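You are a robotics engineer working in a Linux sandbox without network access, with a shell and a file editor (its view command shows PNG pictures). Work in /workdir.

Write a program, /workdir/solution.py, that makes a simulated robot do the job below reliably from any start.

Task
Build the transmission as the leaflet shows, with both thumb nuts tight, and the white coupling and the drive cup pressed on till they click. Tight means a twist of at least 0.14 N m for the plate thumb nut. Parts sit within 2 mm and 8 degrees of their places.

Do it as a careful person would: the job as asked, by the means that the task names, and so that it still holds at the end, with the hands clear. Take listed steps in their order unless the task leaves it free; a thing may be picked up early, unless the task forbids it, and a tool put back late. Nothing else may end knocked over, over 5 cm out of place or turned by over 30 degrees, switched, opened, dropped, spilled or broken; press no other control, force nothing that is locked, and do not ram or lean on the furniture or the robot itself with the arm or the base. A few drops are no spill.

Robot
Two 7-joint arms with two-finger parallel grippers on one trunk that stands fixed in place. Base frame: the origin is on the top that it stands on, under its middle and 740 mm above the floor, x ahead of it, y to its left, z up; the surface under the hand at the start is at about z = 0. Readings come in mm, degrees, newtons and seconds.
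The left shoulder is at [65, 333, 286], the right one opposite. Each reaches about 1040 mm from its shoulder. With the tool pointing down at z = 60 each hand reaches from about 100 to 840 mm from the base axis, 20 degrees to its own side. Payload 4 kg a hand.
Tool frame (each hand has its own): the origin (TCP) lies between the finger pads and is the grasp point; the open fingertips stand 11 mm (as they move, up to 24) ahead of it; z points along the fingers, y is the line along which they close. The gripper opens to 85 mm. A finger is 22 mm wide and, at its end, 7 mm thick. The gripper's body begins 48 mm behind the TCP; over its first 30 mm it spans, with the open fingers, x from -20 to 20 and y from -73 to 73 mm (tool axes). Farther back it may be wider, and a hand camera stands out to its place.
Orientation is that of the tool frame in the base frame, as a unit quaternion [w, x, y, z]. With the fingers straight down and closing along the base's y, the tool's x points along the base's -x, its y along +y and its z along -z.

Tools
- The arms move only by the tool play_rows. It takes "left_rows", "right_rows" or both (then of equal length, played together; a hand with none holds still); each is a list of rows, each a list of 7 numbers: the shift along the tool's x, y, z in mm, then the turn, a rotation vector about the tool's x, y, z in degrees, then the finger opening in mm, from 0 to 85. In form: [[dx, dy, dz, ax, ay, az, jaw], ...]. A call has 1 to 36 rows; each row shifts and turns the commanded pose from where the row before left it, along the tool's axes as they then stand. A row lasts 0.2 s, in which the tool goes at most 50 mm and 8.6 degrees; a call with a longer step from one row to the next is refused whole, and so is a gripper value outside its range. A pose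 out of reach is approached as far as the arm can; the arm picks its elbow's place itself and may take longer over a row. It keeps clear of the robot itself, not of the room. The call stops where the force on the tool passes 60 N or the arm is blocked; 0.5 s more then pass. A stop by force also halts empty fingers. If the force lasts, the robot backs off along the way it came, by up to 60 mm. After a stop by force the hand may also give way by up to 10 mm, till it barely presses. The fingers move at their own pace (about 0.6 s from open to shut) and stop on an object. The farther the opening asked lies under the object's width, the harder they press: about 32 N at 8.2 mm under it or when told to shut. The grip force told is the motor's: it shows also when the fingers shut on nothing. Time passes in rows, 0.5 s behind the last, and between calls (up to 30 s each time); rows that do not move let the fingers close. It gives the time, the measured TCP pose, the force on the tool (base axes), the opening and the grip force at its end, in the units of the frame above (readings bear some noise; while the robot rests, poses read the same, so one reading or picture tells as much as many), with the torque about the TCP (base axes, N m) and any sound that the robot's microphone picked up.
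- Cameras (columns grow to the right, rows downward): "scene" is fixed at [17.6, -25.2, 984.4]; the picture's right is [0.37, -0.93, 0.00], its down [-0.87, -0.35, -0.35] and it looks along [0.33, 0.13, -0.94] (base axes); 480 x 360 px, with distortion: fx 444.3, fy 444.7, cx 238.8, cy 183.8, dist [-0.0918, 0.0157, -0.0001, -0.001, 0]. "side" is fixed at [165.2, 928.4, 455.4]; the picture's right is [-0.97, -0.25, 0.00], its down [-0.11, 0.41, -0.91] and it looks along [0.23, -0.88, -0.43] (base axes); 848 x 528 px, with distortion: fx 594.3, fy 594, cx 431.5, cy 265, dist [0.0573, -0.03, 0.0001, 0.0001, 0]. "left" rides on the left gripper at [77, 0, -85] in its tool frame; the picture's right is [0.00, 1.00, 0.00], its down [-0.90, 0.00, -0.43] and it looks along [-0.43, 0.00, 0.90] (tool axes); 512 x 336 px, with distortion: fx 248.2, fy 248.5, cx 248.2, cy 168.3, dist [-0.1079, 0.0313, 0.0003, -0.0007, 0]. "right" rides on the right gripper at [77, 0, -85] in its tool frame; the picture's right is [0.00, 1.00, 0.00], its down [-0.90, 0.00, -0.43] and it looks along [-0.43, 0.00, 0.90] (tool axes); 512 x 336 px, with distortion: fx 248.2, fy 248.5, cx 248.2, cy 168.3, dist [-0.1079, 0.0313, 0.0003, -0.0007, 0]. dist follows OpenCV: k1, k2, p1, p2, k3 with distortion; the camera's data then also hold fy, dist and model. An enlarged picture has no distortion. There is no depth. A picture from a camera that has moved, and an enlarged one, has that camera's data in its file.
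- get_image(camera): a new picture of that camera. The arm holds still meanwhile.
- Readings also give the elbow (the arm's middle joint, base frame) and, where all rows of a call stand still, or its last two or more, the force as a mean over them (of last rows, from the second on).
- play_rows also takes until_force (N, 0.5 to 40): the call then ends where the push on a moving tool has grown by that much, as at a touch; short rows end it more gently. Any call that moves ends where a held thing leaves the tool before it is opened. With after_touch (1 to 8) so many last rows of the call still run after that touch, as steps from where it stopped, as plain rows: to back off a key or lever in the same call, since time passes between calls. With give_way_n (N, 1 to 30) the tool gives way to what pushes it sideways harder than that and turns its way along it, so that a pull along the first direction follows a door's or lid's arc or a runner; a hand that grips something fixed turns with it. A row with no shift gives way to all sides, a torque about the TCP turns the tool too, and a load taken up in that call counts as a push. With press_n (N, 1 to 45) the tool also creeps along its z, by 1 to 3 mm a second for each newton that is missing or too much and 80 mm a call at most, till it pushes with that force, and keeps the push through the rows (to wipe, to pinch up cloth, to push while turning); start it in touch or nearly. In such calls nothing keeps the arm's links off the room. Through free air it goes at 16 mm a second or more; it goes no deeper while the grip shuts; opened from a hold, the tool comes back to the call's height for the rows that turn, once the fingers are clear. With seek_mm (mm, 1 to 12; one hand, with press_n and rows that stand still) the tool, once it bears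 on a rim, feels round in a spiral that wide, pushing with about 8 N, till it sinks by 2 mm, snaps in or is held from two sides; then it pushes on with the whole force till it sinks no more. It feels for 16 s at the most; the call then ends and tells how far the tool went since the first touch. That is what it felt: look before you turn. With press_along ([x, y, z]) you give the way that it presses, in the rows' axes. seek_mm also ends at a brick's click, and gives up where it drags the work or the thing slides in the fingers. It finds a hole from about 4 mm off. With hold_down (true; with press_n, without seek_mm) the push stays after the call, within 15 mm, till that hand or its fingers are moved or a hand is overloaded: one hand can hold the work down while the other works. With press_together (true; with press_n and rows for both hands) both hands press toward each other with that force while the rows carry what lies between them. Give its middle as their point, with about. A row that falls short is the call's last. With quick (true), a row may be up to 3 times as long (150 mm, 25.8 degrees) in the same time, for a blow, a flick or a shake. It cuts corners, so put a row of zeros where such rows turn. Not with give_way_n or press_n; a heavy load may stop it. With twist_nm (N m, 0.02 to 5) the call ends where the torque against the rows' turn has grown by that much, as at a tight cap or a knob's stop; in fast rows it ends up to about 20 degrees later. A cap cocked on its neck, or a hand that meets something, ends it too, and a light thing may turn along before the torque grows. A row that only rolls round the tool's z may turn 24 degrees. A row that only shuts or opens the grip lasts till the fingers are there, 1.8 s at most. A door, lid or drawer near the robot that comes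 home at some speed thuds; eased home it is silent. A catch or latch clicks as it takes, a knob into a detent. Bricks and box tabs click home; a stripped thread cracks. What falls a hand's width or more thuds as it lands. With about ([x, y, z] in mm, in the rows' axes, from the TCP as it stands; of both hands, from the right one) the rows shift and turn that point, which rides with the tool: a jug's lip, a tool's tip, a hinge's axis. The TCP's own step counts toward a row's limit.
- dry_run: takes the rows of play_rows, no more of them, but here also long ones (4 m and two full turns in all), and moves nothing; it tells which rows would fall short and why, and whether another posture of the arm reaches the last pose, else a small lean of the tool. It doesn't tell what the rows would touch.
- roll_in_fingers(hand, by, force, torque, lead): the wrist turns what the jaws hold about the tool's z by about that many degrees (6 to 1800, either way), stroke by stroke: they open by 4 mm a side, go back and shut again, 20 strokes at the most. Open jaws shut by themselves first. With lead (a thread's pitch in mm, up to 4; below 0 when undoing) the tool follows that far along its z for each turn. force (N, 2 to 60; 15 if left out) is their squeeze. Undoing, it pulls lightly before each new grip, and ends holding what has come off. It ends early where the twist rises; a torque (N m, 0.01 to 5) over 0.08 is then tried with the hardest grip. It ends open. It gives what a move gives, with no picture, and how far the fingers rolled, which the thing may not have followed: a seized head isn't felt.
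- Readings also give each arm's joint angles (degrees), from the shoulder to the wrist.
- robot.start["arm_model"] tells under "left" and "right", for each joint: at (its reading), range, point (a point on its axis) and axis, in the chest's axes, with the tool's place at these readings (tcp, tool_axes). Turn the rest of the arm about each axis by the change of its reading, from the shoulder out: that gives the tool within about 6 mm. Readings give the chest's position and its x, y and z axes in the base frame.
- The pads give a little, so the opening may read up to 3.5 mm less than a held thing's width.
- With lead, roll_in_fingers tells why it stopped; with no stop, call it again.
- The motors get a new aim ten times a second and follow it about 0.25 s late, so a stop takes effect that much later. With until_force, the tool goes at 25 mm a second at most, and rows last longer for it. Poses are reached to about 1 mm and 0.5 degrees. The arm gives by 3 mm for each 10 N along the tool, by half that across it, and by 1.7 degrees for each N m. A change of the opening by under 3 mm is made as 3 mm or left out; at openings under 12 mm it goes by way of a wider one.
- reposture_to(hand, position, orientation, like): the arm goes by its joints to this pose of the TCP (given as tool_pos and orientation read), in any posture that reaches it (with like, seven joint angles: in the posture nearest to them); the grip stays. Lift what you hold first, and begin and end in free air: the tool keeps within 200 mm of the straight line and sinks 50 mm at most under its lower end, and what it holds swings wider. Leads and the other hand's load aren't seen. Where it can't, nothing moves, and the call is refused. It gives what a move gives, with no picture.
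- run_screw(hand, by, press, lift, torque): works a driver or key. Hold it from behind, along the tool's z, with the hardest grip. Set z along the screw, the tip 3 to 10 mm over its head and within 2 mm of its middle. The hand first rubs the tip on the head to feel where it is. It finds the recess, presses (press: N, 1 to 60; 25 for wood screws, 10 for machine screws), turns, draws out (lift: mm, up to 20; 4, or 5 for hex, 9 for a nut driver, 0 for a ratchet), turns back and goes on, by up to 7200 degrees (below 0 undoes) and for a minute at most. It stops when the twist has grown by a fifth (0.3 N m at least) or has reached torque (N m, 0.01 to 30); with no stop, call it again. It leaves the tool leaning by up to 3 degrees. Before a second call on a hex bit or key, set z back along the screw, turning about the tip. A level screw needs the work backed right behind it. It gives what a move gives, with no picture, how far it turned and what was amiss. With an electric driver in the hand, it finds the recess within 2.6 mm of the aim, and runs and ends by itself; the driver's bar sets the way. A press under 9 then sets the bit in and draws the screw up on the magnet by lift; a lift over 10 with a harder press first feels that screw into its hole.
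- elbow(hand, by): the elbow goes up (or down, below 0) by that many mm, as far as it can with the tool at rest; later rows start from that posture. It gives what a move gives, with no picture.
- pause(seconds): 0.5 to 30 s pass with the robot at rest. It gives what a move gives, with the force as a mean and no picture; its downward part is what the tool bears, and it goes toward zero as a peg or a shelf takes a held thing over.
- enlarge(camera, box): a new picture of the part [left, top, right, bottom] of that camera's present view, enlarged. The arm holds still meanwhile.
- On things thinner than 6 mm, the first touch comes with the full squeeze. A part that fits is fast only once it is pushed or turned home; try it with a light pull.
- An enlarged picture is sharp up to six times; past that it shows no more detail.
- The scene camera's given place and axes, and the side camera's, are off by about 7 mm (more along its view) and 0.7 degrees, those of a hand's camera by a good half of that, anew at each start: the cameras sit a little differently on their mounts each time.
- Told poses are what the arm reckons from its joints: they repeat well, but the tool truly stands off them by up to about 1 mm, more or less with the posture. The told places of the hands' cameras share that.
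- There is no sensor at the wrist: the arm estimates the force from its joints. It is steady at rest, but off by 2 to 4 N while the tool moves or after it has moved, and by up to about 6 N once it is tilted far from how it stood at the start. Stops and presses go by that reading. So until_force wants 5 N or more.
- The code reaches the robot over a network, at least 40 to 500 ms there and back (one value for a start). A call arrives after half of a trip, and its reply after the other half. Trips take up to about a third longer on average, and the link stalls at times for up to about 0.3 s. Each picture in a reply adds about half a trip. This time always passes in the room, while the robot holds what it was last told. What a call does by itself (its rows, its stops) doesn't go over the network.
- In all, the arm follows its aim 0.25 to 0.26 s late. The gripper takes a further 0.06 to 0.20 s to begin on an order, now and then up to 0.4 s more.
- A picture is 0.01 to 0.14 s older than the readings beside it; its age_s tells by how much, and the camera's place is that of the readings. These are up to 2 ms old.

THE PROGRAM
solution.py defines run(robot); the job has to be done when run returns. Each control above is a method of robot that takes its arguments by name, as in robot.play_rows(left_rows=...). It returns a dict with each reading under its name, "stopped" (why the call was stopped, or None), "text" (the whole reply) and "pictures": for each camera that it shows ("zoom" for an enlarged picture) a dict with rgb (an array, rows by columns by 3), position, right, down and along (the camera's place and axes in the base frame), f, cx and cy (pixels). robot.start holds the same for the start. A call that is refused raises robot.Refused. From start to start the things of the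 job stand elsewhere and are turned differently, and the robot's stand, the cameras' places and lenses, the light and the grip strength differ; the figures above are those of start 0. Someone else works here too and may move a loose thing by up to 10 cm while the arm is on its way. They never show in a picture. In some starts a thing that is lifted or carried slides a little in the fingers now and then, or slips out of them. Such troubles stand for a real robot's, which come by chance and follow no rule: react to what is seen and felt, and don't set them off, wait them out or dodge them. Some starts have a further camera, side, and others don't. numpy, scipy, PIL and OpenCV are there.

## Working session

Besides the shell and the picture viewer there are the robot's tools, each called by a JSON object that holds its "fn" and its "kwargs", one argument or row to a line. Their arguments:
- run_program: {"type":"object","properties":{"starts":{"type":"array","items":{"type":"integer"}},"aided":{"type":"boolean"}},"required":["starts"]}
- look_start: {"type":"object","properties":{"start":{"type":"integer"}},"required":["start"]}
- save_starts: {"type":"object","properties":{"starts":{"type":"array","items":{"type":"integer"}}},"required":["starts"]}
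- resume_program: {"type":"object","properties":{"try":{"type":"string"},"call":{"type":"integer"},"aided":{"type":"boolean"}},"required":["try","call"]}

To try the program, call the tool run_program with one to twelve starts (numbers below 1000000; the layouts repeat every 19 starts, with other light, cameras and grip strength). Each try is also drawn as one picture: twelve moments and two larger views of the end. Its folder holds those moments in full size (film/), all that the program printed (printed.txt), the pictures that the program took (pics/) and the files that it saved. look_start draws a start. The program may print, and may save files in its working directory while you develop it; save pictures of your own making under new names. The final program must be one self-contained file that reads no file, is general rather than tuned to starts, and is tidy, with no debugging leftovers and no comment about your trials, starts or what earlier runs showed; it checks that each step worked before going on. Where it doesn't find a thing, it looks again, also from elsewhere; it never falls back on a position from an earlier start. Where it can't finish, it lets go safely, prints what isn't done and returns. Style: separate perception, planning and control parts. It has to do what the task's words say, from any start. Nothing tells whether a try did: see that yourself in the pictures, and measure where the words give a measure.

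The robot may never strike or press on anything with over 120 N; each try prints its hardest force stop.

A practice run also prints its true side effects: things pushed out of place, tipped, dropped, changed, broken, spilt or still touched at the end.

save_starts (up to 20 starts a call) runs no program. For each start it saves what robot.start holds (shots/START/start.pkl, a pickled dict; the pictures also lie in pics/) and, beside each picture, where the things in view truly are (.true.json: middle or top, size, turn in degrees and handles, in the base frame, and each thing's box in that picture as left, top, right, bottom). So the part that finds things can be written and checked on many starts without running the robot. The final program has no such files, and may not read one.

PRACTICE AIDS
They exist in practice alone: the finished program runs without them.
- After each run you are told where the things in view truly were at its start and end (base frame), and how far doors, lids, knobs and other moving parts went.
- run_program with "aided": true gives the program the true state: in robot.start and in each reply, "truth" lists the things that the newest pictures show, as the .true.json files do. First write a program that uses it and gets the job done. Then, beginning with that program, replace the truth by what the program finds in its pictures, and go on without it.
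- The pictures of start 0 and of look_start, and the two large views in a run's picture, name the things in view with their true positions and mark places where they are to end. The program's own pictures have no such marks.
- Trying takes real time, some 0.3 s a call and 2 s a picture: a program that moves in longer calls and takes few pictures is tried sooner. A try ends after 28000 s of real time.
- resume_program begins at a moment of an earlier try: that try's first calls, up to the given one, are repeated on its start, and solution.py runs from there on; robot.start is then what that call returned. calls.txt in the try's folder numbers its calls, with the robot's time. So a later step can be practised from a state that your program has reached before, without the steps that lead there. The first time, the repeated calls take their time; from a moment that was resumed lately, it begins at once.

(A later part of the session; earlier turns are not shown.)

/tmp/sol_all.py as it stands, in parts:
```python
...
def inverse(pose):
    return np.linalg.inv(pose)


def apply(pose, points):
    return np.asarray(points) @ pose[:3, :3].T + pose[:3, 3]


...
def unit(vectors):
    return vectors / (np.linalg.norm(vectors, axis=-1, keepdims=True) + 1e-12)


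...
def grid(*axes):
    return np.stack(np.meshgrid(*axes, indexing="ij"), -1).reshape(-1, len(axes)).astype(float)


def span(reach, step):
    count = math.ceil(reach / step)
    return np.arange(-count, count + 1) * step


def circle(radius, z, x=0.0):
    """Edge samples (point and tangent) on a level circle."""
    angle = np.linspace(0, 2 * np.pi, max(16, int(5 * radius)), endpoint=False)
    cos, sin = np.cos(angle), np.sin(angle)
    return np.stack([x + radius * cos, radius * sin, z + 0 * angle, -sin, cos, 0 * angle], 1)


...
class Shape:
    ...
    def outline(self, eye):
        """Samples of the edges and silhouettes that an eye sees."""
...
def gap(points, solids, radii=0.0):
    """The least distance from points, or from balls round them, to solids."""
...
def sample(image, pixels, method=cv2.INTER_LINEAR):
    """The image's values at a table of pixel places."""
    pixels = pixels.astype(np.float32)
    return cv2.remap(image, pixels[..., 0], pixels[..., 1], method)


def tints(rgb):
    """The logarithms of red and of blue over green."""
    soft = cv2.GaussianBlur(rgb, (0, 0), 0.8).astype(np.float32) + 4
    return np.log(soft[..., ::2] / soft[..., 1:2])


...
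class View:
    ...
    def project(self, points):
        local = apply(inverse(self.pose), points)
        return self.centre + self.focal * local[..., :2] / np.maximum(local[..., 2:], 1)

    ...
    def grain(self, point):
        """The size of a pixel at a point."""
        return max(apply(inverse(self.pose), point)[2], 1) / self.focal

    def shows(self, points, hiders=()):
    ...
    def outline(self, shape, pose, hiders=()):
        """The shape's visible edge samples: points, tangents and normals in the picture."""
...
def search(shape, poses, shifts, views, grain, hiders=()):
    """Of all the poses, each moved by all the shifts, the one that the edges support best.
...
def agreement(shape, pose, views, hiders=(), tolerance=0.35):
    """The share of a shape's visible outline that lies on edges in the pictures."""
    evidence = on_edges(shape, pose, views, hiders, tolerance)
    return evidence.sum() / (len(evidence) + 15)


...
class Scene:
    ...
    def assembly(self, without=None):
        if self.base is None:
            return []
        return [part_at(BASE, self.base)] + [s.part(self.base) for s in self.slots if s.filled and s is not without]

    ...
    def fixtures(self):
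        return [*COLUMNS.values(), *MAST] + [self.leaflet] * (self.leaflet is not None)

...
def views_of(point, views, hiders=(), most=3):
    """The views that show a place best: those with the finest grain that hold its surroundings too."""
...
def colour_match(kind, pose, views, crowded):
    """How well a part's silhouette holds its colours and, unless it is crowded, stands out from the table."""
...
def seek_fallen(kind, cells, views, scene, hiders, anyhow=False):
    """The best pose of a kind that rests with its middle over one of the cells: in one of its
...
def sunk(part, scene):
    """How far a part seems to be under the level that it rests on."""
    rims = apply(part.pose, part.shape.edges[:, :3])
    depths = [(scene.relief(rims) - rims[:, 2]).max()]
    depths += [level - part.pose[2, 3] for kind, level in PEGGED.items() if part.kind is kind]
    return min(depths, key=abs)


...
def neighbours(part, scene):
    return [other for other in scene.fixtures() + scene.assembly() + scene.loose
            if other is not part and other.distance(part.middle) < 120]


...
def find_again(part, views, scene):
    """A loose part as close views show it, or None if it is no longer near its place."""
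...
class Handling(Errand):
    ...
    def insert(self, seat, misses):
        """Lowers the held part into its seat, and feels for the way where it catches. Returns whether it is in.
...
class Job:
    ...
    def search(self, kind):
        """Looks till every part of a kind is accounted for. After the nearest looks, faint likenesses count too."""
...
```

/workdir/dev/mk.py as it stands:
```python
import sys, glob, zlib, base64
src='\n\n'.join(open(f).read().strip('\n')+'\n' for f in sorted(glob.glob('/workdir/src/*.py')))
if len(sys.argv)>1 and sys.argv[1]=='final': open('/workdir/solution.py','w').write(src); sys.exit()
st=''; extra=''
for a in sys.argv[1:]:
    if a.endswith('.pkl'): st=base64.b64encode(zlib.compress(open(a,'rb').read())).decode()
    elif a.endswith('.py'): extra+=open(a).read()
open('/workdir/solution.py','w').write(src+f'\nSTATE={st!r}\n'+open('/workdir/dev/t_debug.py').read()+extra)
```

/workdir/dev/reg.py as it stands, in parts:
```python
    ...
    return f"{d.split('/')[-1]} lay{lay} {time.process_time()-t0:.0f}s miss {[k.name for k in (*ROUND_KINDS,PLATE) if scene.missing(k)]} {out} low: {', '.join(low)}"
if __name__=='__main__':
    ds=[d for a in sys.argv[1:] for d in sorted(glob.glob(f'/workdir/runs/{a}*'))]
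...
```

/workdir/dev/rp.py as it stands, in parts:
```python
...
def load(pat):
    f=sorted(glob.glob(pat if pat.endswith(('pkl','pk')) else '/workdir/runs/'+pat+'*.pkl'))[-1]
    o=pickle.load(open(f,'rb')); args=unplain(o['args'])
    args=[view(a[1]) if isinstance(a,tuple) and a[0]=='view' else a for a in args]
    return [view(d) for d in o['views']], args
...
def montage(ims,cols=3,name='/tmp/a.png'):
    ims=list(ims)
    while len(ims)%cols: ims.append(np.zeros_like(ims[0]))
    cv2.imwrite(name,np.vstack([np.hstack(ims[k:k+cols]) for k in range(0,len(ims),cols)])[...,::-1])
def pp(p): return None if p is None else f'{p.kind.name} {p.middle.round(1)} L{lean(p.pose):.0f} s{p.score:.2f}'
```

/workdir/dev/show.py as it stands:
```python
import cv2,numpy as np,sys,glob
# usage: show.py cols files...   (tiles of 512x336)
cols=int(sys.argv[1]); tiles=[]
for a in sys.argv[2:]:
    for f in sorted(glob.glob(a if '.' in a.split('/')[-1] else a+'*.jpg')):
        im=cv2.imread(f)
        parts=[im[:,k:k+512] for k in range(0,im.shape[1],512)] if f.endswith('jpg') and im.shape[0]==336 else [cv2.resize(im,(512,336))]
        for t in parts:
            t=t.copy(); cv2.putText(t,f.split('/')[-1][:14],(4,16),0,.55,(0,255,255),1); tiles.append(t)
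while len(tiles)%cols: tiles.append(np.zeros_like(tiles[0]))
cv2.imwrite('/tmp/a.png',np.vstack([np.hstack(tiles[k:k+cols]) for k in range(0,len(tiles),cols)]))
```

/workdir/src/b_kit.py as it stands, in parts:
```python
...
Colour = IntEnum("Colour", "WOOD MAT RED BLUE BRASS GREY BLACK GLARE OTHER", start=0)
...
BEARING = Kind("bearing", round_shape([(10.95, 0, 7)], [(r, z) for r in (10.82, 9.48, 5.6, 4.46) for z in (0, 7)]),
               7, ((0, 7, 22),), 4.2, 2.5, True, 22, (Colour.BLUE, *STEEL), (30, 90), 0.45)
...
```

```bash
cd /workdir; python3 dev/mk.py; cut -c1-260 runs/022_start100/printed.txt | grep -v '^ *$' | head -90; ls runs/022_start100 | head -40
```

```text
[470 t776]   base d001 0.3s [320.87 -13.36  -0.02] lean 0.1 hd -87.2 moved [ 1.46 -1.98 -0.28] s0.77
[470 t776]   over d002 33.0s 12 views; missing [] new bearing [244. -38.   4.] L0 s0.68 T;
[476 t825]   again bearing d003 1.1s [372.9  -21.84  10.93] lean 88.5 hd -170.3 moved [-0.89  0.06  0.56] s0.44 truth[sealed bearing d[ 0.42 -1.2   0.03] tilt90]
[476 t825] PLAN upper motor bearing 2.5s right from [230.31 162.51  17.07] lean 0 tilt 0 w 22 open 38 cost 0.9 
[481 t834]   again bearing d004 0.1s [231.76 161.45  14.16] lean 0.0 hd -0.0 moved [ 1.46 -1.06  0.59] s0.87 truth[sealed bearing d[ 0.76 -1.55 -0.34] tilt0]
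[484 t837]   there True [231.72 161.43  14.05] 0.84/0.86 d005
[489 t843]   hand d006 0.1s foot [-0.37  0.09 27.47] change [-0.04  0.09  0.  ] [-0.16 -0.15 -0.  ] s0.83
[493 t848]   base d007 0.2s [320.61 -13.13  -0.55] lean 0.1 hd -87.1 moved [-0.26  0.22 -0.53] s0.84
[494 t850]   .. play_rows   stopped in row 4 (right hand): the held thing left the tool; the commanded pose is now the
upper motor bearing: the right arm was stopped: stopped in row 4 (right hand): the held thing left the tool; the commanded pose is now the measured one
[511 t874]   base d008 0.3s [320.97 -13.18  -0.22] lean 0.1 hd -87.1 moved [ 0.36 -0.05  0.32] s0.77
[511 t874]   over d009 36.0s 12 views; missing ['bearing'] new 
[554 t940]   base d010 0.4s [319.24 -12.    -0.71] lean 0.0 hd -87.1 moved [-1.72  1.19 -0.48] s0.55
[554 t940]   over d011 71.7s 32 views; missing ['bearing'] new 
[560 t989]   again bearing d012 2.6s None
[566 t1012]   again bearing d013 2.4s None
[572 t1061]   again bearing d014 2.6s None
[578 t1084]   again bearing d015 1.7s [505.55  32.48  13.66] lean 91.9 hd 178.0 moved [ 6.91  5.04 -5.98] s0.23 
[596 t1118]   over d016 6.3s 12 views; missing ['bearing'] new 
[612 t1155]   over d017 13.3s 12 views; missing ['bearing'] new 
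[618 t1199]   again bearing d018 1.7s None
[634 t1222]   base d019 0.1s [320.81 -13.03  -0.43] lean 0.1 hd -87.2 moved [ 1.56 -1.04  0.28] s0.79
[634 t1222]   over d020 17.7s 12 views; missing ['bearing'] new bearing [255. -42.  18.] L0 s0.51 ;
[640 t1271]   again bearing d021 1.2s [ 518.88 -147.79   10.97] lean 86.4 hd -177.0 moved [ 3.25 -8.45 -5.8 ] s0.22 
[640 t1271] PLAN upper motor bearing 2.2s right from [255.07 -42.4   17.52] lean 0 tilt 0 w 22 open 38 cost 1.2 
[645 t1282]   again bearing d022 1.3s None
upper motor bearing: the bearing is no longer where it was
[662 t1311]   base d023 0.2s [320.83 -13.2   -0.16] lean 0.0 hd -87.2 moved [ 0.02 -0.17  0.27] s0.72
[662 t1311]   over d024 21.8s 12 views; missing [] new bearing [371. -22.  10.] L95 s0.31 T;
[668 t1352]   again bearing d025 1.7s [373.59 -23.27  10.85] lean 94.2 hd 2.3 moved [-0.56 -1.69  0.51] s0.28 truth[sealed bearing d[ 1.14 -2.81 -0.41] tilt90]
[668 t1352] PLAN upper motor bearing 1.0s right from [243.84 -37.78   3.59] lean 0 tilt 0 w 22 open 38 cost 1.0 
[673 t1362]   again bearing d026 0.1s [243.39 -37.75   0.07] lean 0.0 hd -0.0 moved [-0.45  0.03 -0.02] s0.72 truth[sealed bearing d[ 0.39 -1.75 -0.43] tilt0]
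[676 t1365]   there True [243.4  -37.76   0.04] 0.79/0.86 d027
[681 t1372]   hand d028 0.1s foot [ 0.47  0.06 27.  ] change [0.11 0.06 0.04] [0.   0.14 0.  ] s0.82
[685 t1375]   base d029 0.1s [320.91 -13.03  -0.22] lean 0.1 hd -87.1 moved [ 0.08  0.18 -0.06] s0.78
[689 t1377]   hand d030 0.1s foot [ 0.49  0.06 26.98] change [ 0.02 -0.   -0.01] [-0.01  0.02  0.  ] s0.82
[689 t1377]   seat d031 vs base [-0.25  0.    0.07] alone [-0.03 -0.01 -0.05]
[691 t1380]   touch bearing over 20.7 [0.47 0.67] F [-1.7 -1.2  0.6]
[695 t1382]   hand d032 0.1s foot [ 0.5   0.07 26.26] change [ 0.01  0.   -0.73] [ 0.   -5.27  0.  ] s0.84
[695 t1382]   seat d033 vs base [-0.3   0.11  0.07] alone [-0.06  0.02 -0.08]
[697 t1386]   touch bearing over 20.9 [0.23 0.  ] F [-0.2  1.1  0. ]
[701 t1389]   hand d034 0.1s foot [ 1.04  0.14 25.03] change [ 0.54  0.08 -1.23] [ 0.   -4.88  0.  ] s0.70
[701 t1389]   seat d035 vs base [-0.25 -0.24  0.08] alone [-0.01 -0.01 -0.01]
[703 t1392]   touch bearing over 22.2 [-0.21 -0.14] F [0.1 0.8 1.7]
[708 t1396]   hand d036 0.1s foot [ 1.55  0.08 24.07] change [ 0.51 -0.07 -0.96] [ 0.   -2.42  0.  ] s0.63
upper motor bearing: the bearing does not go in
[728 t1424]   base d037 0.2s [320.82 -13.    -0.01] lean 0.1 hd -87.2 moved [-0.09  0.03  0.21] s0.74
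[728 t1424]   over d038 24.6s 12 views; missing ['bearing'] new 
[771 t1486]   base d039 0.2s [319.24 -11.85  -0.38] lean 0.0 hd -87.1 moved [-1.58  1.15 -0.37] s0.55
[771 t1486]   over d040 46.4s 32 views; missing ['bearing'] new 
[777 t1535]   again bearing d041 1.9s None
[783 t1556]   again bearing d042 1.7s None
[789 t1606]   again bearing d043 1.3s None
[795 t1627]   again bearing d044 1.3s None
[813 t1659]   over d045 4.9s 12 views; missing ['bearing'] new 
[819 t1691]   again bearing d046 1.3s None
[835 t1714]   over d047 9.5s 12 views; missing ['bearing'] new 
[841 t1751]   again bearing d048 1.3s [ 517.32 -176.46   14.01] lean 73.6 hd -177.9 moved [ 0.37  4.4  -1.99] s0.32 
[847 t1773]   again bearing d049 2.0s None
[863 t1796]   base d050 0.2s [320.5  -13.    -0.88] lean 0.1 hd -87.1 moved [ 1.27 -1.16 -0.5 ] s0.79
[863 t1796]   over d051 20.6s 12 views; missing ['bearing'] new bearing [255. -43.  18.] L0 s0.36 ;
[869 t1846]   again bearing d052 1.7s None
[885 t1870]   over d053 9.5s 12 views; missing ['bearing'] new 
[893 t1910]   again bearing d054 1.5s None
[909 t1932]   over d055 6.5s 12 views; missing ['bearing'] new 
[909 t1932] PLAN upper motor bearing 1.4s left from [254.51 -43.18  17.52] lean 0 tilt 0 w 22 open 38 cost 1.1 
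[914 t1953]   again bearing d056 1.4s None
upper motor bearing: the bearing is no longer where it was
[931 t1974]   base d057 0.2s [319.52 -12.25   0.28] lean 0.1 hd -87.0 moved [-0.99  0.75  1.16] s0.74
[931 t1974]   over d058 21.2s 12 views; missing ['bearing'] new 
[947 t2019]   base d059 0.2s [319.64 -12.24   0.11] lean 0.1 hd -87.2 moved [ 0.13  0.01 -0.16] s0.76
[947 t2019]   over d060 22.4s 12 views; missing ['bearing'] new 
[953 t2069]   again bearing d061 1.9s [365.52 -21.52  11.11] lean 86.0 hd 1.8 moved [ 0.08  0.46 -0.49] s0.24 truth[sealed bearing d[-0.03 -0.    0.35] tilt90]
[953 t2069] PLAN upper motor bearing 0.9s left from [241.92 -37.27   4.09] lean 0 tilt 0 w 22 open 38 cost 0.3 
[958 t2077]   again bearing d062 0.1s [241.75 -37.45   0.01] lean 0.0 hd -0.0 moved [-0.16 -0.18 -0.58] s0.70 truth[sealed bearing d[-0.25 -0.45 -0.49] tilt0]
[961 t2080]   there True [241.78 -37.41  -0.14] 0.72/0.84 d063
[967 t2088]   hand d064 0.1s foot [-0.51  0.29 26.83] change [-0.56  0.29 -0.21] [ 0.03 -0.3   0.  ] s0.82
[971 t2093]   base d065 0.3s [319.58 -11.89  -0.53] lean 0.2 hd -87.2 moved [-0.06  0.35 -0.64] s0.79
[975 t2096]   hand d066 0.1s foot [-0.51  0.3  26.76] change [-0.    0.01 -0.07] [ 0.02 -0.31  0.  ] s0.83
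[975 t2096]   seat d067 vs base [ 0.24 -0.32  0.17] alone [-0.02 -0.13  0.08]
[977 t2099]   touch bearing over 20.9 [-0.13 -0.6 ] F [ 1.5 -3.   1.8]
[981 t2101]   hand d068 0.1s foot [-0.47  0.29 26.71] change [ 0.04 -0.   -0.05] [ 0.02 -0.02  0.  ] s0.83
[981 t2101]   seat d069 vs base [ 0.06 -0.16  0.13] alone [-0.01 -0.01  0.07]
[983 t2104]   touch bearing over 21.0 [ 0.16 -0.09] F [ 0.7 -1.2  1.1]
[987 t2106]   hand d070 0.1s foot [-0.44  0.3  26.67] change [ 0.03  0.   -0.04] [ 0.02 -0.    0.  ] s0.83
[987 t2106]   seat d071 vs base [ 0.18 -0.26  0.15] alone [-0.02 -0.04  0.06]
[989 t2109]   touch bearing over 20.8 [ 0.18 -0.18] F [ 0.3 -1.9 -0.8]
[994 t2114]   hand d072 0.1s foot [-0.4   0.3  26.65] change [ 0.04 -0.   -0.02] [0.01 0.14 0.  ] s0.82
upper motor bearing: the bearing does not go in
[1014 t2143]   base d073 0.2s [319.69 -12.17  -0.46] lean 0.1 hd -87.2 moved [ 0.11 -0.28  0.07] s0.76
calls.txt
d001_base.jpg
d001_base.pkl
d002_over.pkl
d003_again.jpg
d003_again.pkl
d004_again.jpg
d004_again.pkl
d005_there.jpg
d005_there.pkl
d006_hand.jpg
d006_hand.pkl
d007_base.jpg
d007_base.pkl
d008_base.jpg
d008_base.pkl
d009_over.pkl
d010_base.jpg
d010_base.pkl
d011_over.pkl
d012_again.jpg
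d012_again.pkl
d013_again.jpg
d013_again.pkl
d014_again.jpg
d014_again.pkl
d015_again.jpg
d015_again.pkl
d016_over.pkl
d017_over.pkl
d018_again.jpg
d018_again.pkl
d019_base.jpg
d019_base.pkl
d020_over.pkl
d021_again.jpg
d021_again.pkl
d022_again.jpg
d022_again.pkl
d023_base.jpg
```

```bash
cd /workdir; python3 dev/show.py 3 runs/022_start100/d029 runs/022_start100/d031 runs/022_start100/d067
```

```text
(no output)
```

View /tmp/a.png

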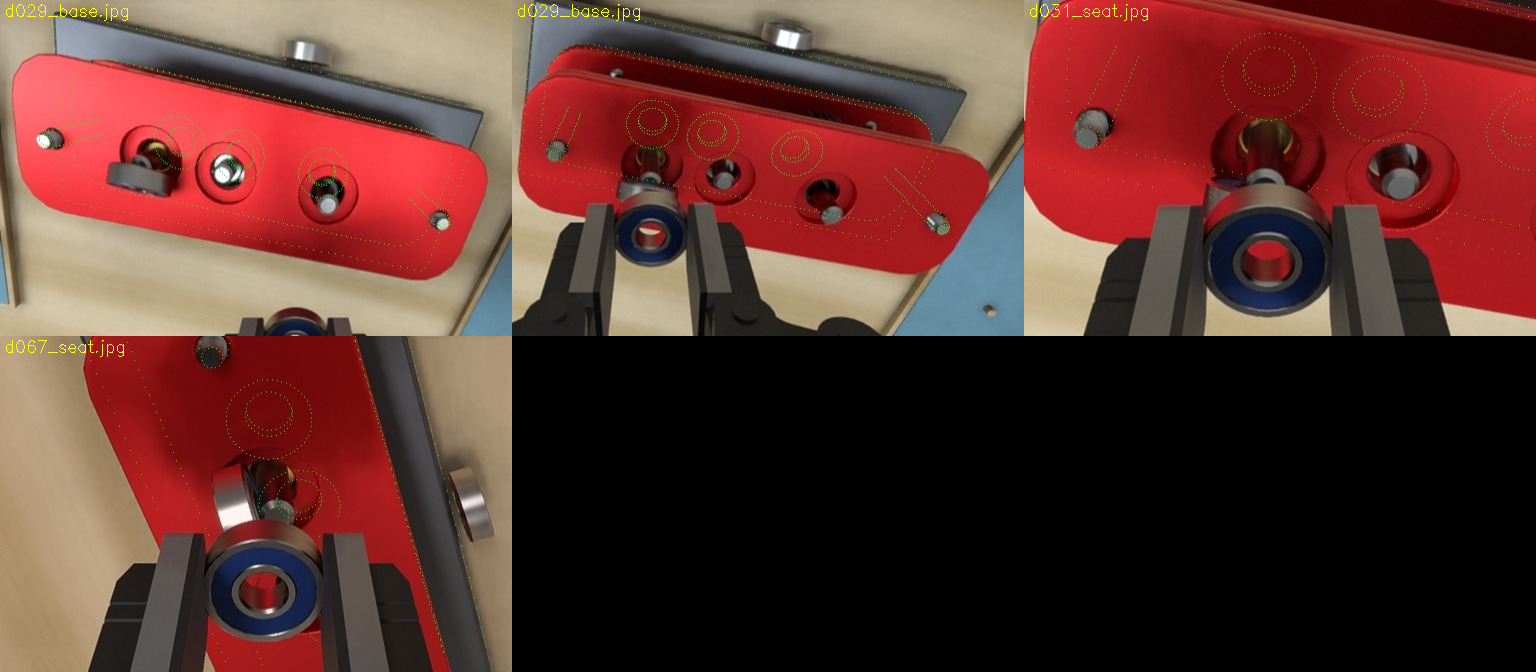

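```bash
cd /workdir; cat /tmp/v2.py; echo ------; cat /tmp/v6.py; echo -----; cat /tmp/v7.py; grep -H "again bearing" runs/02[012]*/printed.txt | grep -v "lean [0-9]\.\|lean 1[78][0-9]\." | cut -c6-190 | awk '{ if ($0 !~ /None/) print }' | sed 's/printed.txt//' | cut -c1-185 | head -60
```

```text
import sys; sys.path.insert(0,'/workdir/dev')
from rp import *
ims=[]
for name,p in (('021_start101/d111',(499,199,11)),('021_start100/d102',(369,-21,11)),('021_start100/d113',(369,-21,11))):
    views,args=load(name); p=np.array(p,float); scene=args[0]
    hid=scene.fixtures()+scene.assembly()
    print(name,'leaflet dist',scene.leaflet.distance(p), 'relief',scene.relief(p[None]))
    for h in ([],hid):
        ch=views_of(p,views,h); print(' views',len(ch))
        if not ch: continue
        cells=p+grid(span(6,2),span(6,2),[0])
        for any_ in (False,True):
            g=seek_fallen(BEARING,cells,ch,scene,hid,any_)
            print('  ',any_,pp(g),'agree',round(agreement(g.shape,g.pose,ch,hid),2),'col',round(colour_match(BEARING,g.pose,ch,False),2),'gap',round(gap(apply(g.pose,g.shape.edges[::3,:3]),hid),1))
    for c in patches(scene,views,hid):
        if np.linalg.norm(c[:,:2]-p[:2],axis=1).min()<8: print('  patch',len(c),c.mean(0))
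    for c in assembly_tiles(scene):
        if np.linalg.norm(c[:,:2]-p[:2],axis=1).min()<3:
            ch=views_of(c.mean(0),views); print('  tile',len(ch),pp(seek_fallen(BEARING,c,ch,scene,hid,True)))
------
import sys,re; sys.path.insert(0,'/workdir/dev')
from rp import *
from scipy import linalg
from multiprocessing import Pool
def bal(shape,pose,views,hid):
    out=[]
    for v in views:
        w=max(0.35,v.grain(apply(pose,shape.middle)))
        pts,across,off,wt=v.match(shape,pose,hid,1.5*w)
        k=v.distinct(pts)
        if len(k)<10: continue
        e=(wt*np.exp(-0.5*(off/w)**2))[k]; n=(across@v.pose[:3,:3])[k,:2]
        lam=linalg.eigh((n*e[:,None]).T@n,n.T@n+3*np.eye(2),eigvals_only=True); out.append((*lam,len(k)))
    return np.array(out)
def f(a):
    n,tag=a
    views,args=load(n); part,scene=args[0],args[1]
    part=min(scene.loose,key=lambda p:np.linalg.norm(p.middle-part.middle))
    r=find_again(part,views,scene)
    if not r or lean(r.pose)<20: return None
    hid=neighbours(part,scene); b=bal(r.shape,r.pose,views,hid); lo,hi=np.average(b[:,:2],0,b[:,2])
    return f'{tag} {n[9:]} {pp(r)} ag {agreement(r.shape,r.pose,views,hid):.2f} sunk {sunk(r,scene):.1f} lo {lo:.2f} hi {hi:.2f} ratio {lo/hi:.2f}'
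jobs=[]
for fn in sorted(glob.glob('/workdir/runs/02[01]_*/printed.txt')):
    for l in open(fn):
        m=re.search(r'again .* (d\d+) ',l)
        if m and 'plate' not in l and ('None' in l or float(re.search(r'lean (\S+)',l)[1])>20) and 'start100' not in fn:
            jobs.append((fn.split('/')[-2]+'/'+m[1],'T' if 'truth' in l else '-'))
print(len(jobs))
for r in Pool(2).map(f,jobs):
    if r: print(r)
-----
import sys,re; sys.path.insert(0,'/workdir/dev')
from rp import *
from multiprocessing import Pool
def f(a):
    n,line=a
    views,args=load(n); scene=args[0]; t=time.time()
    old=[p.pose[:3,3] for p in scene.loose]
    look_over(scene,views,True)
    new=[p for p in scene.loose if all(np.linalg.norm(p.pose[:3,3]-o)>4 for o in old)]
    return f"{n[4:]} {time.time()-t:.0f}s miss {[k.name for k in (*ROUND_KINDS,PLATE) if scene.missing(k)]} {'; '.join(pp(p) for p in new)}\n     was {line}"
jobs=[]
for fn in sorted(glob.glob('/workdir/runs/02[01]_*/printed.txt')):
    ls=[l for l in open(fn) if '  over d' in l][1:]
    if 'start100' in fn: ls=ls[:4]
    if 'start101' in fn: ls=[l for l in ls if re.search('d080|d085|d111|d113|d114|d117|d125',l)]
    if '020_' in fn: ls=[l for l in ls if 'bearing' in l or 'sleeve' in l]
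    for l in ls: jobs.append((fn.split('/')[-2]+'/'+re.search(r'over (d\d+) ',l)[1],l[l.index('missing')+8:].strip()))
print(len(jobs),flush=True)
for r in Pool(2).imap(f,jobs): print(re.sub(' +',' ',r),flush=True)
021_start100/:[174 t322]   again bearing d028 1.7s [372.91 -23.22  10.84] lean 88.3 hd -170.1 moved [-1.09 -1.48 -0.21] s0.29 
021_start100/:[476 t819]   again bearing d103 0.7s [240.45 -36.26  -0.04] lean 27.9 hd -20.4 moved [ -3.81  -0.6  -14.37] s0.41 
021_start100/:[526 t927]   again bearing d114 0.6s [243.26 -40.43   1.73] lean 27.2 hd 74.0 moved [ -2.08  -0.88 -12.54] s0.39 
021_start100/:[548 t1012]   again bearing d117 0.5s [241.11 -38.88   1.11] lean 29.7 hd 31.9 moved [ -2.88  -0.02 -13.23] s0.42 
021_start100/:[571 t1106]   again bearing d120 1.7s [240.77 -36.39   2.41] lean 30.3 hd -20.4 moved [ -3.33   1.11 -11.94] s0.33 
021_start100/:[592 t1194]   again bearing d123 0.7s [240.94 -36.51   0.71] lean 23.3 hd -21.6 moved [ -3.4    1.21 -13.48] s0.44 
021_start100/:[614 t1278]   again bearing d126 0.7s [241.16 -36.33   0.54] lean 23.1 hd -25.0 moved [ -3.57   1.25 -13.5 ] s0.46 
021_start100/:[636 t1364]   again bearing d129 0.6s [241.28 -36.78   4.06] lean 24.1 hd -18.3 moved [ -3.02   0.72 -10.19] s0.40 
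021_start100/:[658 t1452]   again bearing d132 0.6s [243.31 -40.29   3.78] lean 26.2 hd 72.1 moved [ -1.84  -0.67 -10.43] s0.45 
021_start100/:[706 t1600]   again bearing d139 0.7s [243.28 -40.81   1.49] lean 28.7 hd 73.3 moved [ -1.81  -1.17 -12.82] s0.38 
021_start101/:[629 t1066]   again bearing d118 1.8s [308.55  81.71  59.41] lean 19.2 hd 3.3 moved [ -8.86  -0.07 -13.37] s0.53 
021_start101/:[651 t1158]   again bearing d121 0.8s [311.3   52.31  62.53] lean 39.9 hd 18.3 moved [ 0.04 -0.69 -3.61] s0.38 
021_start101/:[728 t1368]   again bearing d127 1.9s [288.73   8.21  21.96] lean 89.6 hd -161.3 moved [-0.06  0.74 -0.72] s0.26 
021_start101/:[757 t1458]   again bearing d131 1.9s [311.    56.12  58.43] lean 20.0 hd -32.3 moved [ -1.01   2.76 -12.68] s0.49 
021_start101/:[877 t1746]   again bearing d140 2.1s [308.55  81.09  68.32] lean 45.6 hd 8.2 moved [-7.7  -0.34 -5.94] s0.35 
021_start101/:[1151 t2401]   again bearing d165 2.0s [309.89  83.46  62.42] lean 22.0 hd -88.6 moved [ -9.63   1.52 -12.63] s0.40 
021_start101/:[1406 t3041]   again bearing d186 1.0s [309.53  81.47  71.27] lean 35.3 hd -3.7 moved [-6.74  0.73 -2.5 ] s0.35 
021_start101/:[1411 t3067]   again bearing d187 2.0s [310.47  81.21  63.95] lean 34.2 hd 13.2 moved [ 0.84  0.22 -7.28] s0.27 
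021_start101/:[1418 t3085]   again bearing d188 0.9s [307.01  80.51  59.52] lean 31.2 hd 13.1 moved [-3.6  -0.79 -4.33] s0.42 
021_start101/:[1491 t3278]   again bearing d193 2.1s [501.38 197.01  10.65] lean 89.1 hd 151.5 moved [-0.07  0.    1.43] s0.29 
021_start101/:[1513 t3363]   again bearing d195 2.1s [439.35 439.58  21.01] lean 88.6 hd 94.9 moved [1.32 7.1  1.27] s0.30 
022_start100/:[476 t825]   again bearing d003 1.1s [372.9  -21.84  10.93] lean 88.5 hd -170.3 moved [-0.89  0.06  0.56] s0.44 truth[sealed bearing d[ 0.42 -1.2   0.03] tilt90
022_start100/:[578 t1084]   again bearing d015 1.7s [505.55  32.48  13.66] lean 91.9 hd 178.0 moved [ 6.91  5.04 -5.98] s0.23 
022_start100/:[640 t1271]   again bearing d021 1.2s [ 518.88 -147.79   10.97] lean 86.4 hd -177.0 moved [ 3.25 -8.45 -5.8 ] s0.22 
022_start100/:[668 t1352]   again bearing d025 1.7s [373.59 -23.27  10.85] lean 94.2 hd 2.3 moved [-0.56 -1.69  0.51] s0.28 truth[sealed bearing d[ 1.14 -2.81 -0.41] tilt90]
022_start100/:[841 t1751]   again bearing d048 1.3s [ 517.32 -176.46   14.01] lean 73.6 hd -177.9 moved [ 0.37  4.4  -1.99] s0.32 
022_start100/:[953 t2069]   again bearing d061 1.9s [365.52 -21.52  11.11] lean 86.0 hd 1.8 moved [ 0.08  0.46 -0.49] s0.24 truth[sealed bearing d[-0.03 -0.    0.35] tilt90]
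022_start100/:[1069 t2306]   again bearing d078 1.3s [513.81  34.05  14.14] lean 87.9 hd 169.5 moved [ 8.53  6.51 -9.24] s0.22 
022_start100/:[1181 t2620]   again bearing d087 1.1s [ 517.56 -179.62   13.65] lean 73.6 hd -177.9 moved [ 0.93 -5.75 -2.39] s0.31 
```

```bash
cd /workdir/dev; export OMP_NUM_THREADS=1 OPENBLAS_NUM_THREADS=1; cat > /tmp/w1.py <<'E'
import sys; sys.path.insert(0,'/workdir/dev')
from rp import *
def crop(v,p,r=24,items=()):
    c=v.project(np.array(p,float)); g=v.grain(np.array(p,float)); n=r/g
    M=np.array([[128/n,0,128-128/n*c[0]],[0,128/n,128-128/n*c[1]]])
    im=cv2.warpAffine(v.rgb,M,(256,256))
    for sh,pose in items:
        for q in v.project(v.outline(sh,pose)[0]):
            x,y=(M@np.r_[q,1]).round().astype(int)
            if 0<=x<256 and 0<=y<256: im[y,x]=(0,255,0)
    cv2.putText(im,f'{g:.2f}',(2,12),0,0.4,(255,255,0))
    return im
if __name__=='__main__':
    ims=[]
    for n,p in (('022_start100/d009',(313,27,70)),('022_start100/d038',(313,27,70)),('022_start100/d003',(372.5,-21,11)),('022_start100/d025',(372.5,-21,11)),('022_start100/d061',(365.5,-21.5,11)),('021_start101/d193',(501,197,11)),('022_start100/d048',(517,-176,14)),('022_start100/d015',(505,32,14))):
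        views,args=load(n); ch=views_of(np.array(p,float),views) if len(views)>3 else views
        ims+=[crop(v,p) for v in ch]+[np.zeros((256,256,3),np.uint8)]*(3-len(ch))
    montage(ims,6)
E
python3 /tmp/w1.py
```

```text
(no output)
```

View /tmp/a.png

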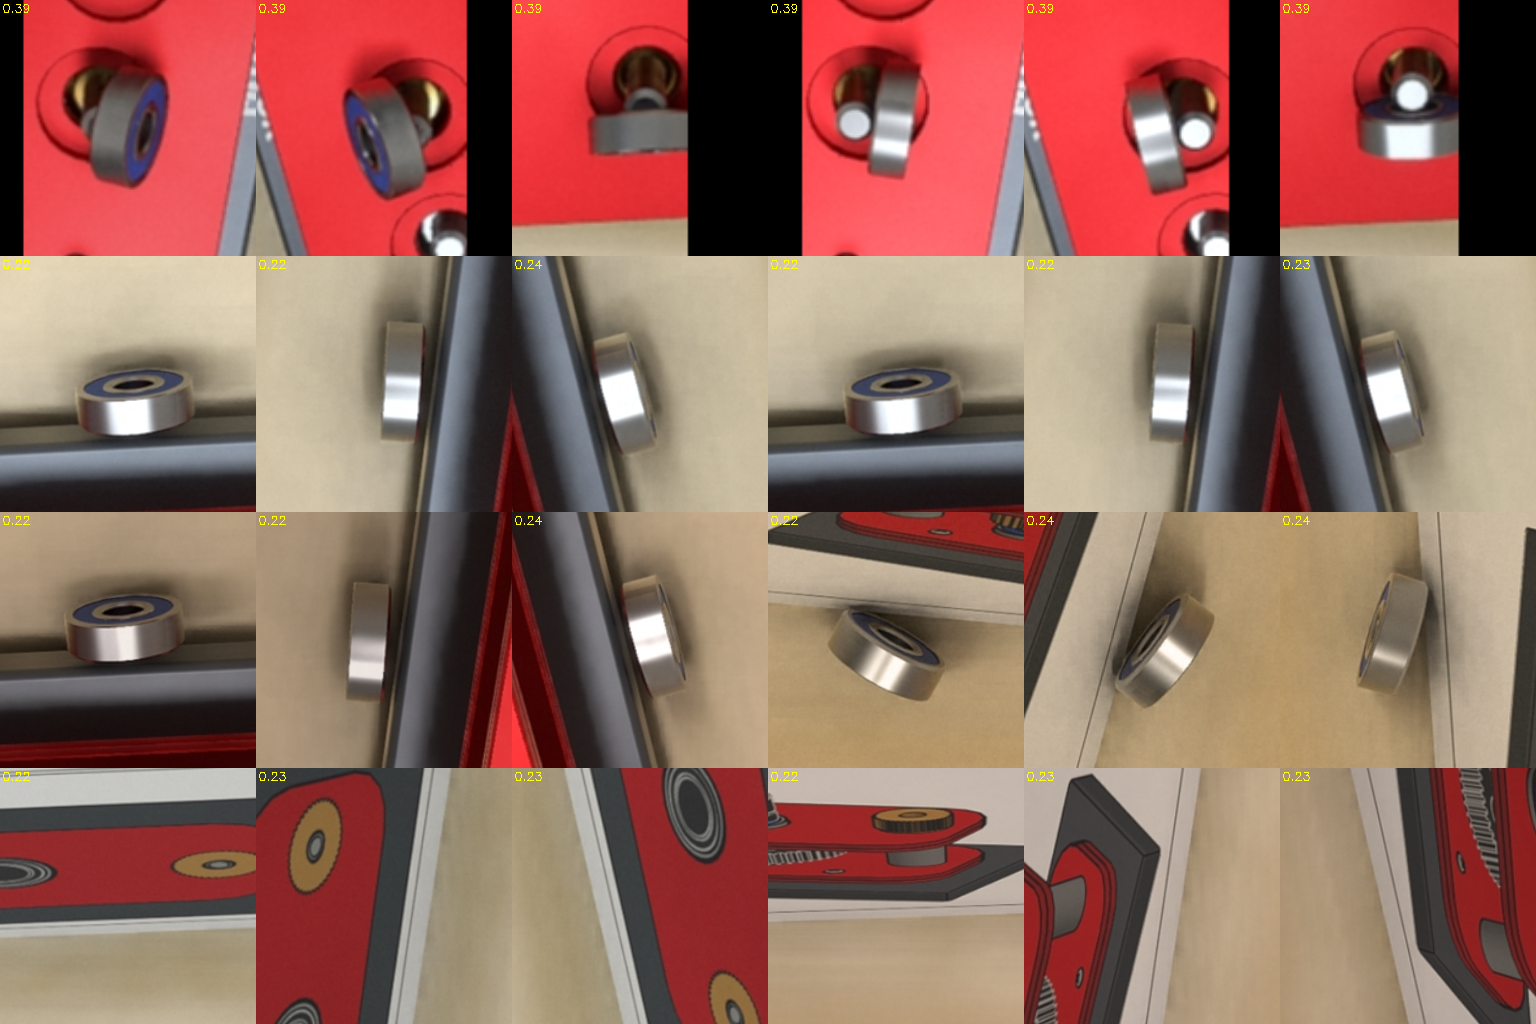

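```bash
cd /workdir/dev; export OMP_NUM_THREADS=1 OPENBLAS_NUM_THREADS=1; cat > /tmp/w2.py <<'E'
import sys,re; sys.path.insert(0,'/workdir/dev')
from rp import *
from multiprocessing import Pool
def seal(pose,views,hid):
    out=[]
    for v in views:
        eye=apply(inverse(pose),v.eye); c=abs(unit(eye-(0,0,3.5))[2])
        pts=apply(pose,circle(7.5,7*(eye[2]>3.5))[:,:3]); sh=v.shows(pts,hid)
        col=sample(v.colours,v.project(pts)[None],cv2.INTER_NEAREST)[0][sh]
        out.append(f'c{c:.2f} n{sh.sum()} b{(col==Colour.BLUE).mean() if len(col) else 0:.2f} k{(col==Colour.BLACK).mean() if len(col) else 0:.1f} g{(col==Colour.GLARE).mean() if len(col) else 0:.1f}')
    return ' | '.join(out)
def f(a):
    n,tag=a
    views,args=load(n); part,scene=args[0],args[1]
    part=min(scene.loose,key=lambda p:np.linalg.norm(p.middle-part.middle))
    r=find_again(part,views,scene)
    if not r: return None
    hid=neighbours(part,scene)
    return f'{tag} {n[2:3]}{n[9:]} {pp(r)[8:]} ag {agreement(r.shape,r.pose,views,hid):.2f} {seal(r.pose,views,hid)}'
jobs=[]
for fn in sorted(glob.glob('/workdir/runs/02[012]_*/printed.txt')):
    k=0
    for l in open(fn):
        m=re.search(r'again bearing (d\d+) ',l)
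        if m and ('None' in l or float(re.search(r'lean (\S+)',l)[1])>10 or float(re.search(r' s(\d\S+)',l)[1])<0.55 or k==0):
            jobs.append((fn.split('/')[-2]+'/'+m[1],'T' if 'truth' in l else '-')); k=1
print(len(jobs))
for r in Pool(2).map(f,jobs):
    if r: print(re.sub(' +',' ',r))
E
python3 /tmp/w2.py
```

```text
89
T 053/d004 [296.3 162.4 17.6] L0 s0.79 ag 0.80 c0.99 n37 b1.00 k0.0 g0.0 | c0.92 n37 b1.00 k0.0 g0.0
T 054/d004 [297.4 113.5 17.7] L0 s0.82 ag 0.82 c1.00 n37 b1.00 k0.0 g0.0 | c0.92 n37 b1.00 k0.0 g0.0
T 055/d004 [297.4 162.2 17.6] L0 s0.82 ag 0.83 c1.00 n37 b1.00 k0.0 g0.0 | c0.92 n37 b1.00 k0.0 g0.0
T 056/d004 [244. 325.2 17.7] L0 s0.84 ag 0.84 c1.00 n37 b1.00 k0.0 g0.0 | c0.93 n37 b1.00 k0.0 g0.0
T 057/d004 [295.4 320.4 17.7] L0 s0.79 ag 0.79 c1.00 n37 b1.00 k0.0 g0.0 | c0.93 n37 b1.00 k0.0 g0.0
T 058/d004 [283.3 320.4 17.7] L0 s0.84 ag 0.85 c0.99 n37 b1.00 k0.0 g0.0 | c0.93 n37 b1.00 k0.0 g0.0
T 059/d004 [246. 325.6 17.4] L0 s0.81 ag 0.82 c0.99 n37 b1.00 k0.0 g0.0 | c0.92 n37 b1.00 k0.0 g0.0
T 059/d097 [193.3 325.5 17.6] L0 s0.54 ag 0.56 c0.91 n37 b1.00 k0.0 g0.0 | c0.90 n37 b1.00 k0.0 g0.0
T 060/d004 [219.6 296.5 17.6] L0 s0.75 ag 0.77 c0.99 n37 b1.00 k0.0 g0.0 | c0.93 n37 b1.00 k0.0 g0.0
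T 061/d004 [246.8 323.5 17.5] L0 s0.88 ag 0.89 c1.00 n37 b1.00 k0.0 g0.0 | c0.93 n37 b1.00 k0.0 g0.0
T 062/d004 [283.6 165. 17.4] L0 s0.81 ag 0.82 c0.99 n37 b1.00 k0.0 g0.0 | c0.94 n37 b1.00 k0.0 g0.0
T 063/d004 [296.6 212.6 17.6] L0 s0.86 ag 0.86 c1.00 n37 b1.00 k0.0 g0.0 | c0.92 n37 b1.00 k0.0 g0.0
T 064/d004 [245.2 113. 17.7] L0 s0.81 ag 0.81 c1.00 n37 b1.00 k0.0 g0.0 | c0.93 n37 b1.00 k0.0 g0.0
- 1100/d004 [282.5 165.3 17.4] L0 s0.82 ag 0.83 c1.00 n37 b1.00 k0.0 g0.0 | c0.93 n37 b1.00 k0.0 g0.0
- 1100/d028 [369.4 -23.6 10.9] L88 s0.39 ag 0.58 c0.24 n37 b0.00 k0.6 g0.0 | c0.01 n37 b0.00 k0.4 g0.0 | c0.05 n37 b0.00 k0.0 g0.0
- 1101/d004 [243.9 324. 17.4] L0 s0.82 ag 0.82 c0.99 n37 b1.00 k0.0 g0.0 | c0.93 n37 b1.00 k0.0 g0.0
- 1101/d086 [295.8 211.9 17.2] L2 s0.85 ag 0.83 c1.00 n37 b1.00 k0.0 g0.0 | c0.93 n37 b1.00 k0.0 g0.0
- 1101/d193 [498.3 198.7 10.7] L89 s0.42 ag 0.72 c0.21 n37 b0.00 k0.8 g0.0 | c0.16 n37 b0.00 k0.5 g0.0 | c0.11 n37 b0.00 k0.0 g0.0
- 1102/d004 [245.1 111.9 17.7] L0 s0.84 ag 0.85 c1.00 n37 b1.00 k0.0 g0.0 | c0.93 n37 b1.00 k0.0 g0.0
- 1103/d004 [247.7 325.2 17.5] L0 s0.83 ag 0.85 c0.99 n37 b1.00 k0.0 g0.0 | c0.94 n37 b1.00 k0.0 g0.0
- 1104/d004 [279.2 285.2 17.6] L0 s0.84 ag 0.85 c0.99 n37 b1.00 k0.0 g0.0 | c0.93 n37 b1.00 k0.0 g0.0
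- 1105/d004 [243.7 323. 17.6] L0 s0.77 ag 0.79 c0.99 n37 b1.00 k0.0 g0.0 | c0.92 n37 b1.00 k0.0 g0.0
- 1106/d004 [297.5 163.1 17.4] L0 s0.79 ag 0.80 c0.99 n37 b1.00 k0.0 g0.0 | c0.92 n37 b1.00 k0.0 g0.0
- 1106/d130 [337.1 -44.7 61.3] L4 s0.40 ag 0.56 c0.96 n37 b0.95 k0.1 g0.0 | c0.94 n32 b1.00 k0.0 g0.0 | c0.96 n32 b1.00 k0.0 g0.0
- 1107/d004 [244.8 113.1 17.4] L0 s0.84 ag 0.85 c1.00 n37 b1.00 k0.0 g0.0 | c0.93 n37 b1.00 k0.0 g0.0
- 1108/d004 [294.9 319.3 17.6] L0 s0.85 ag 0.86 c0.99 n37 b1.00 k0.0 g0.0 | c0.92 n37 b1.00 k0.0 g0.0
- 1109/d004 [295.7 61.8 17.6] L0 s0.81 ag 0.82 c1.00 n37 b1.00 k0.0 g0.0 | c0.93 n37 b1.00 k0.0 g0.0
- 1110/d004 [297.6 161.8 17.4] L0 s0.81 ag 0.82 c0.99 n37 b1.00 k0.0 g0.0 | c0.93 n37 b1.00 k0.0 g0.0
- 1111/d004 [297.1 112.2 17.3] L0 s0.84 ag 0.82 c1.00 n37 b1.00 k0.0 g0.0 | c0.92 n37 b1.00 k0.0 g0.0
T 2100/d003 [369.4 -22.2 11. ] L88 s0.44 ag 0.67 c0.25 n37 b0.00 k0.8 g0.0 | c0.01 n37 b0.00 k0.3 g0.0 | c0.05 n37 b0.00 k0.0 g0.0
- 2100/d015 [509. 32.3 13.5] L92 s0.23 ag 0.71 c0.23 n0 b0.00 k0.0 g0.0 | c0.00 n0 b0.00 k0.0 g0.0 | c0.01 n9 b0.00 k0.0 g0.0
- 2100/d021 [ 515.4 -147.9 11.2] L86 s0.22 ag 0.66 c0.20 n0 b0.00 k0.0 g0.0 | c0.04 n16 b0.00 k0.3 g0.0 | c0.01 n16 b0.00 k0.0 g0.0
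T 2100/d025 [370.1 -23.8 10.6] L94 s0.28 ag 0.50 c0.34 n37 b0.00 k0.6 g0.0 | c0.08 n37 b0.00 k0.0 g0.0 | c0.16 n37 b0.00 k0.0 g0.0
- 2100/d048 [ 514. -176.6 15. ] L74 s0.32 ag 0.46 c0.01 n37 b0.00 k0.0 g0.0 | c0.24 n37 b0.00 k0.0 g0.0 | c0.22 n37 b0.00 k0.0 g0.0
T 2100/d061 [369. -21. 11.4] L86 s0.24 ag 0.53 c0.34 n37 b0.00 k0.4 g0.0 | c0.07 n37 b0.00 k0.0 g0.0 | c0.16 n37 b0.00 k0.0 g0.0
- 2100/d078 [510.3 34.2 14.3] L88 s0.22 ag 0.64 c0.21 n0 b0.00 k0.0 g0.0 | c0.00 n1 b0.00 k0.0 g0.0 | c0.03 n1 b0.00 k0.0 g0.0
- 2100/d087 [ 514.2 -179.8 14.6] L74 s0.31 ag 0.45 c0.01 n37 b0.00 k0.0 g0.0 | c0.24 n37 b0.00 k0.0 g0.0 | c0.21 n37 b0.00 k0.0 g0.0
```

```bash
cd /workdir/dev; export OMP_NUM_THREADS=1 OPENBLAS_NUM_THREADS=1; cat > /tmp/w3.py <<'E'
import sys,re; sys.path.insert(0,'/workdir/dev'); sys.path.insert(0,'/tmp')
from rp import *
from w1 import crop
ims=[]
for n,p in (('022_start100/d003',None),('022_start100/d025',None),('021_start101/d193',None),('022_start100/d009',(313,27,70)),('022_start100/d038',(313,27,70)),('022_start100/d002',(369,-22,11))):
    views,args=load(n)
    if p is None:
        part,scene=args[0],args[1]
        part=min(scene.loose,key=lambda p:np.linalg.norm(p.middle-part.middle))
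        r=find_again(part,views,scene); hid=neighbours(part,scene)
    else:
        scene=args[0]; p=np.array(p,float); views=views_of(p,views); hid=scene.fixtures()+scene.assembly()
        r=seek_fallen(BEARING,p+grid(span(6,2),span(6,2),[0]),views,scene,hid,True)
    print(n,pp(r),f'ag {agreement(r.shape,r.pose,views,hid):.2f} col {colour_match(BEARING,r.pose,views,True):.2f} gap {gap(apply(r.pose,r.shape.edges[::3,:3]),hid):.1f} sunk {sunk(r,scene):.1f}')
    for v in views:
        eye=apply(inverse(r.pose),v.eye); c=abs(unit(eye-(0,0,3.5))[2])
        pts=apply(r.pose,circle(7.5,7*(eye[2]>3.5))[:,:3]); px=v.project(pts)[None]
        t=sample(tints(v.rgb)-v.camera.wood.astype(np.float32),px)[0]
        print(f'   c{c:.2f}',np.median(t,0),np.percentile(t[:,1],80).round(2),np.median(sample(v.rgb,px)[0],0))
        ims.append(crop(v,r.middle,18,[(r.shape,r.pose)]))
montage(ims,6)
E
python3 /tmp/w3.py
```

```text
022_start100/d003 bearing [369.4 -22.2  11. ] L88 s0.44 ag 0.67 col 0.78 gap 2.1 sunk -0.1
   c0.25 [-0.12  0.43] 0.5 [63. 69. 88.]
   c0.01 [0.03 0.22] 0.24 [85. 70. 68.]
   c0.05 [-0.02  0.11] 0.18 [97. 91. 82.]
022_start100/d025 bearing [370.1 -23.8  10.6] L94 s0.28 ag 0.50 col 0.78 gap 2.1 sunk 0.5
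   c0.34 [-0.06  0.29] 0.44 [73. 67. 78.]
   c0.08 [-0.    0.02] 0.08 [104.  96.  78.]
   c0.16 [-0.    0.04] 0.1 [114. 106.  92.]
021_start101/d193 bearing [498.3 198.7  10.7] L89 s0.42 ag 0.72 col 0.81 gap 0.8 sunk 0.2
   c0.21 [-0.09  0.41] 0.47 [48. 47. 52.]
   c0.16 [-0.07  0.27] 0.39 [58. 54. 53.]
   c0.11 [-0.03  0.14] 0.3 [102.  88.  71.]
022_start100/d009 bearing [312.8  25.8  72.5] L68 s0.23 ag 0.66 col 0.76 gap -1.6 sunk -0.9
   c0.29 [0.06 0.82] 0.91 [65. 57. 99.]
   c0.26 [-0.04  0.79] 0.88 [ 59.  58. 113.]
   c0.02 [0.72 0.21] 0.23 [151.  62.  63.]
022_start100/d038 bearing [313.6  25.5  69.7] L86 s0.25 ag 0.69 col 0.78 gap -3.9 sunk 14.6
   c0.01 [0.59 0.24] 0.24 [190.  95.  92.]
   c0.03 [0.49 0.19] 0.22 [89. 62. 61.]
   c0.28 [0.13 0.47] 0.64 [39. 30. 49.]
022_start100/d002 bearing [370.3 -22.3  10.5] L86 s0.35 ag 0.55 col 0.98 gap 2.7 sunk 0.5
   c0.01 [0.01 0.19] 0.23 [78. 66. 65.]
   c0.25 [0.51 0.56] 0.77 [28. 18. 29.]
   c0.18 [0.13 0.43] 0.6 [29. 20. 30.]
```

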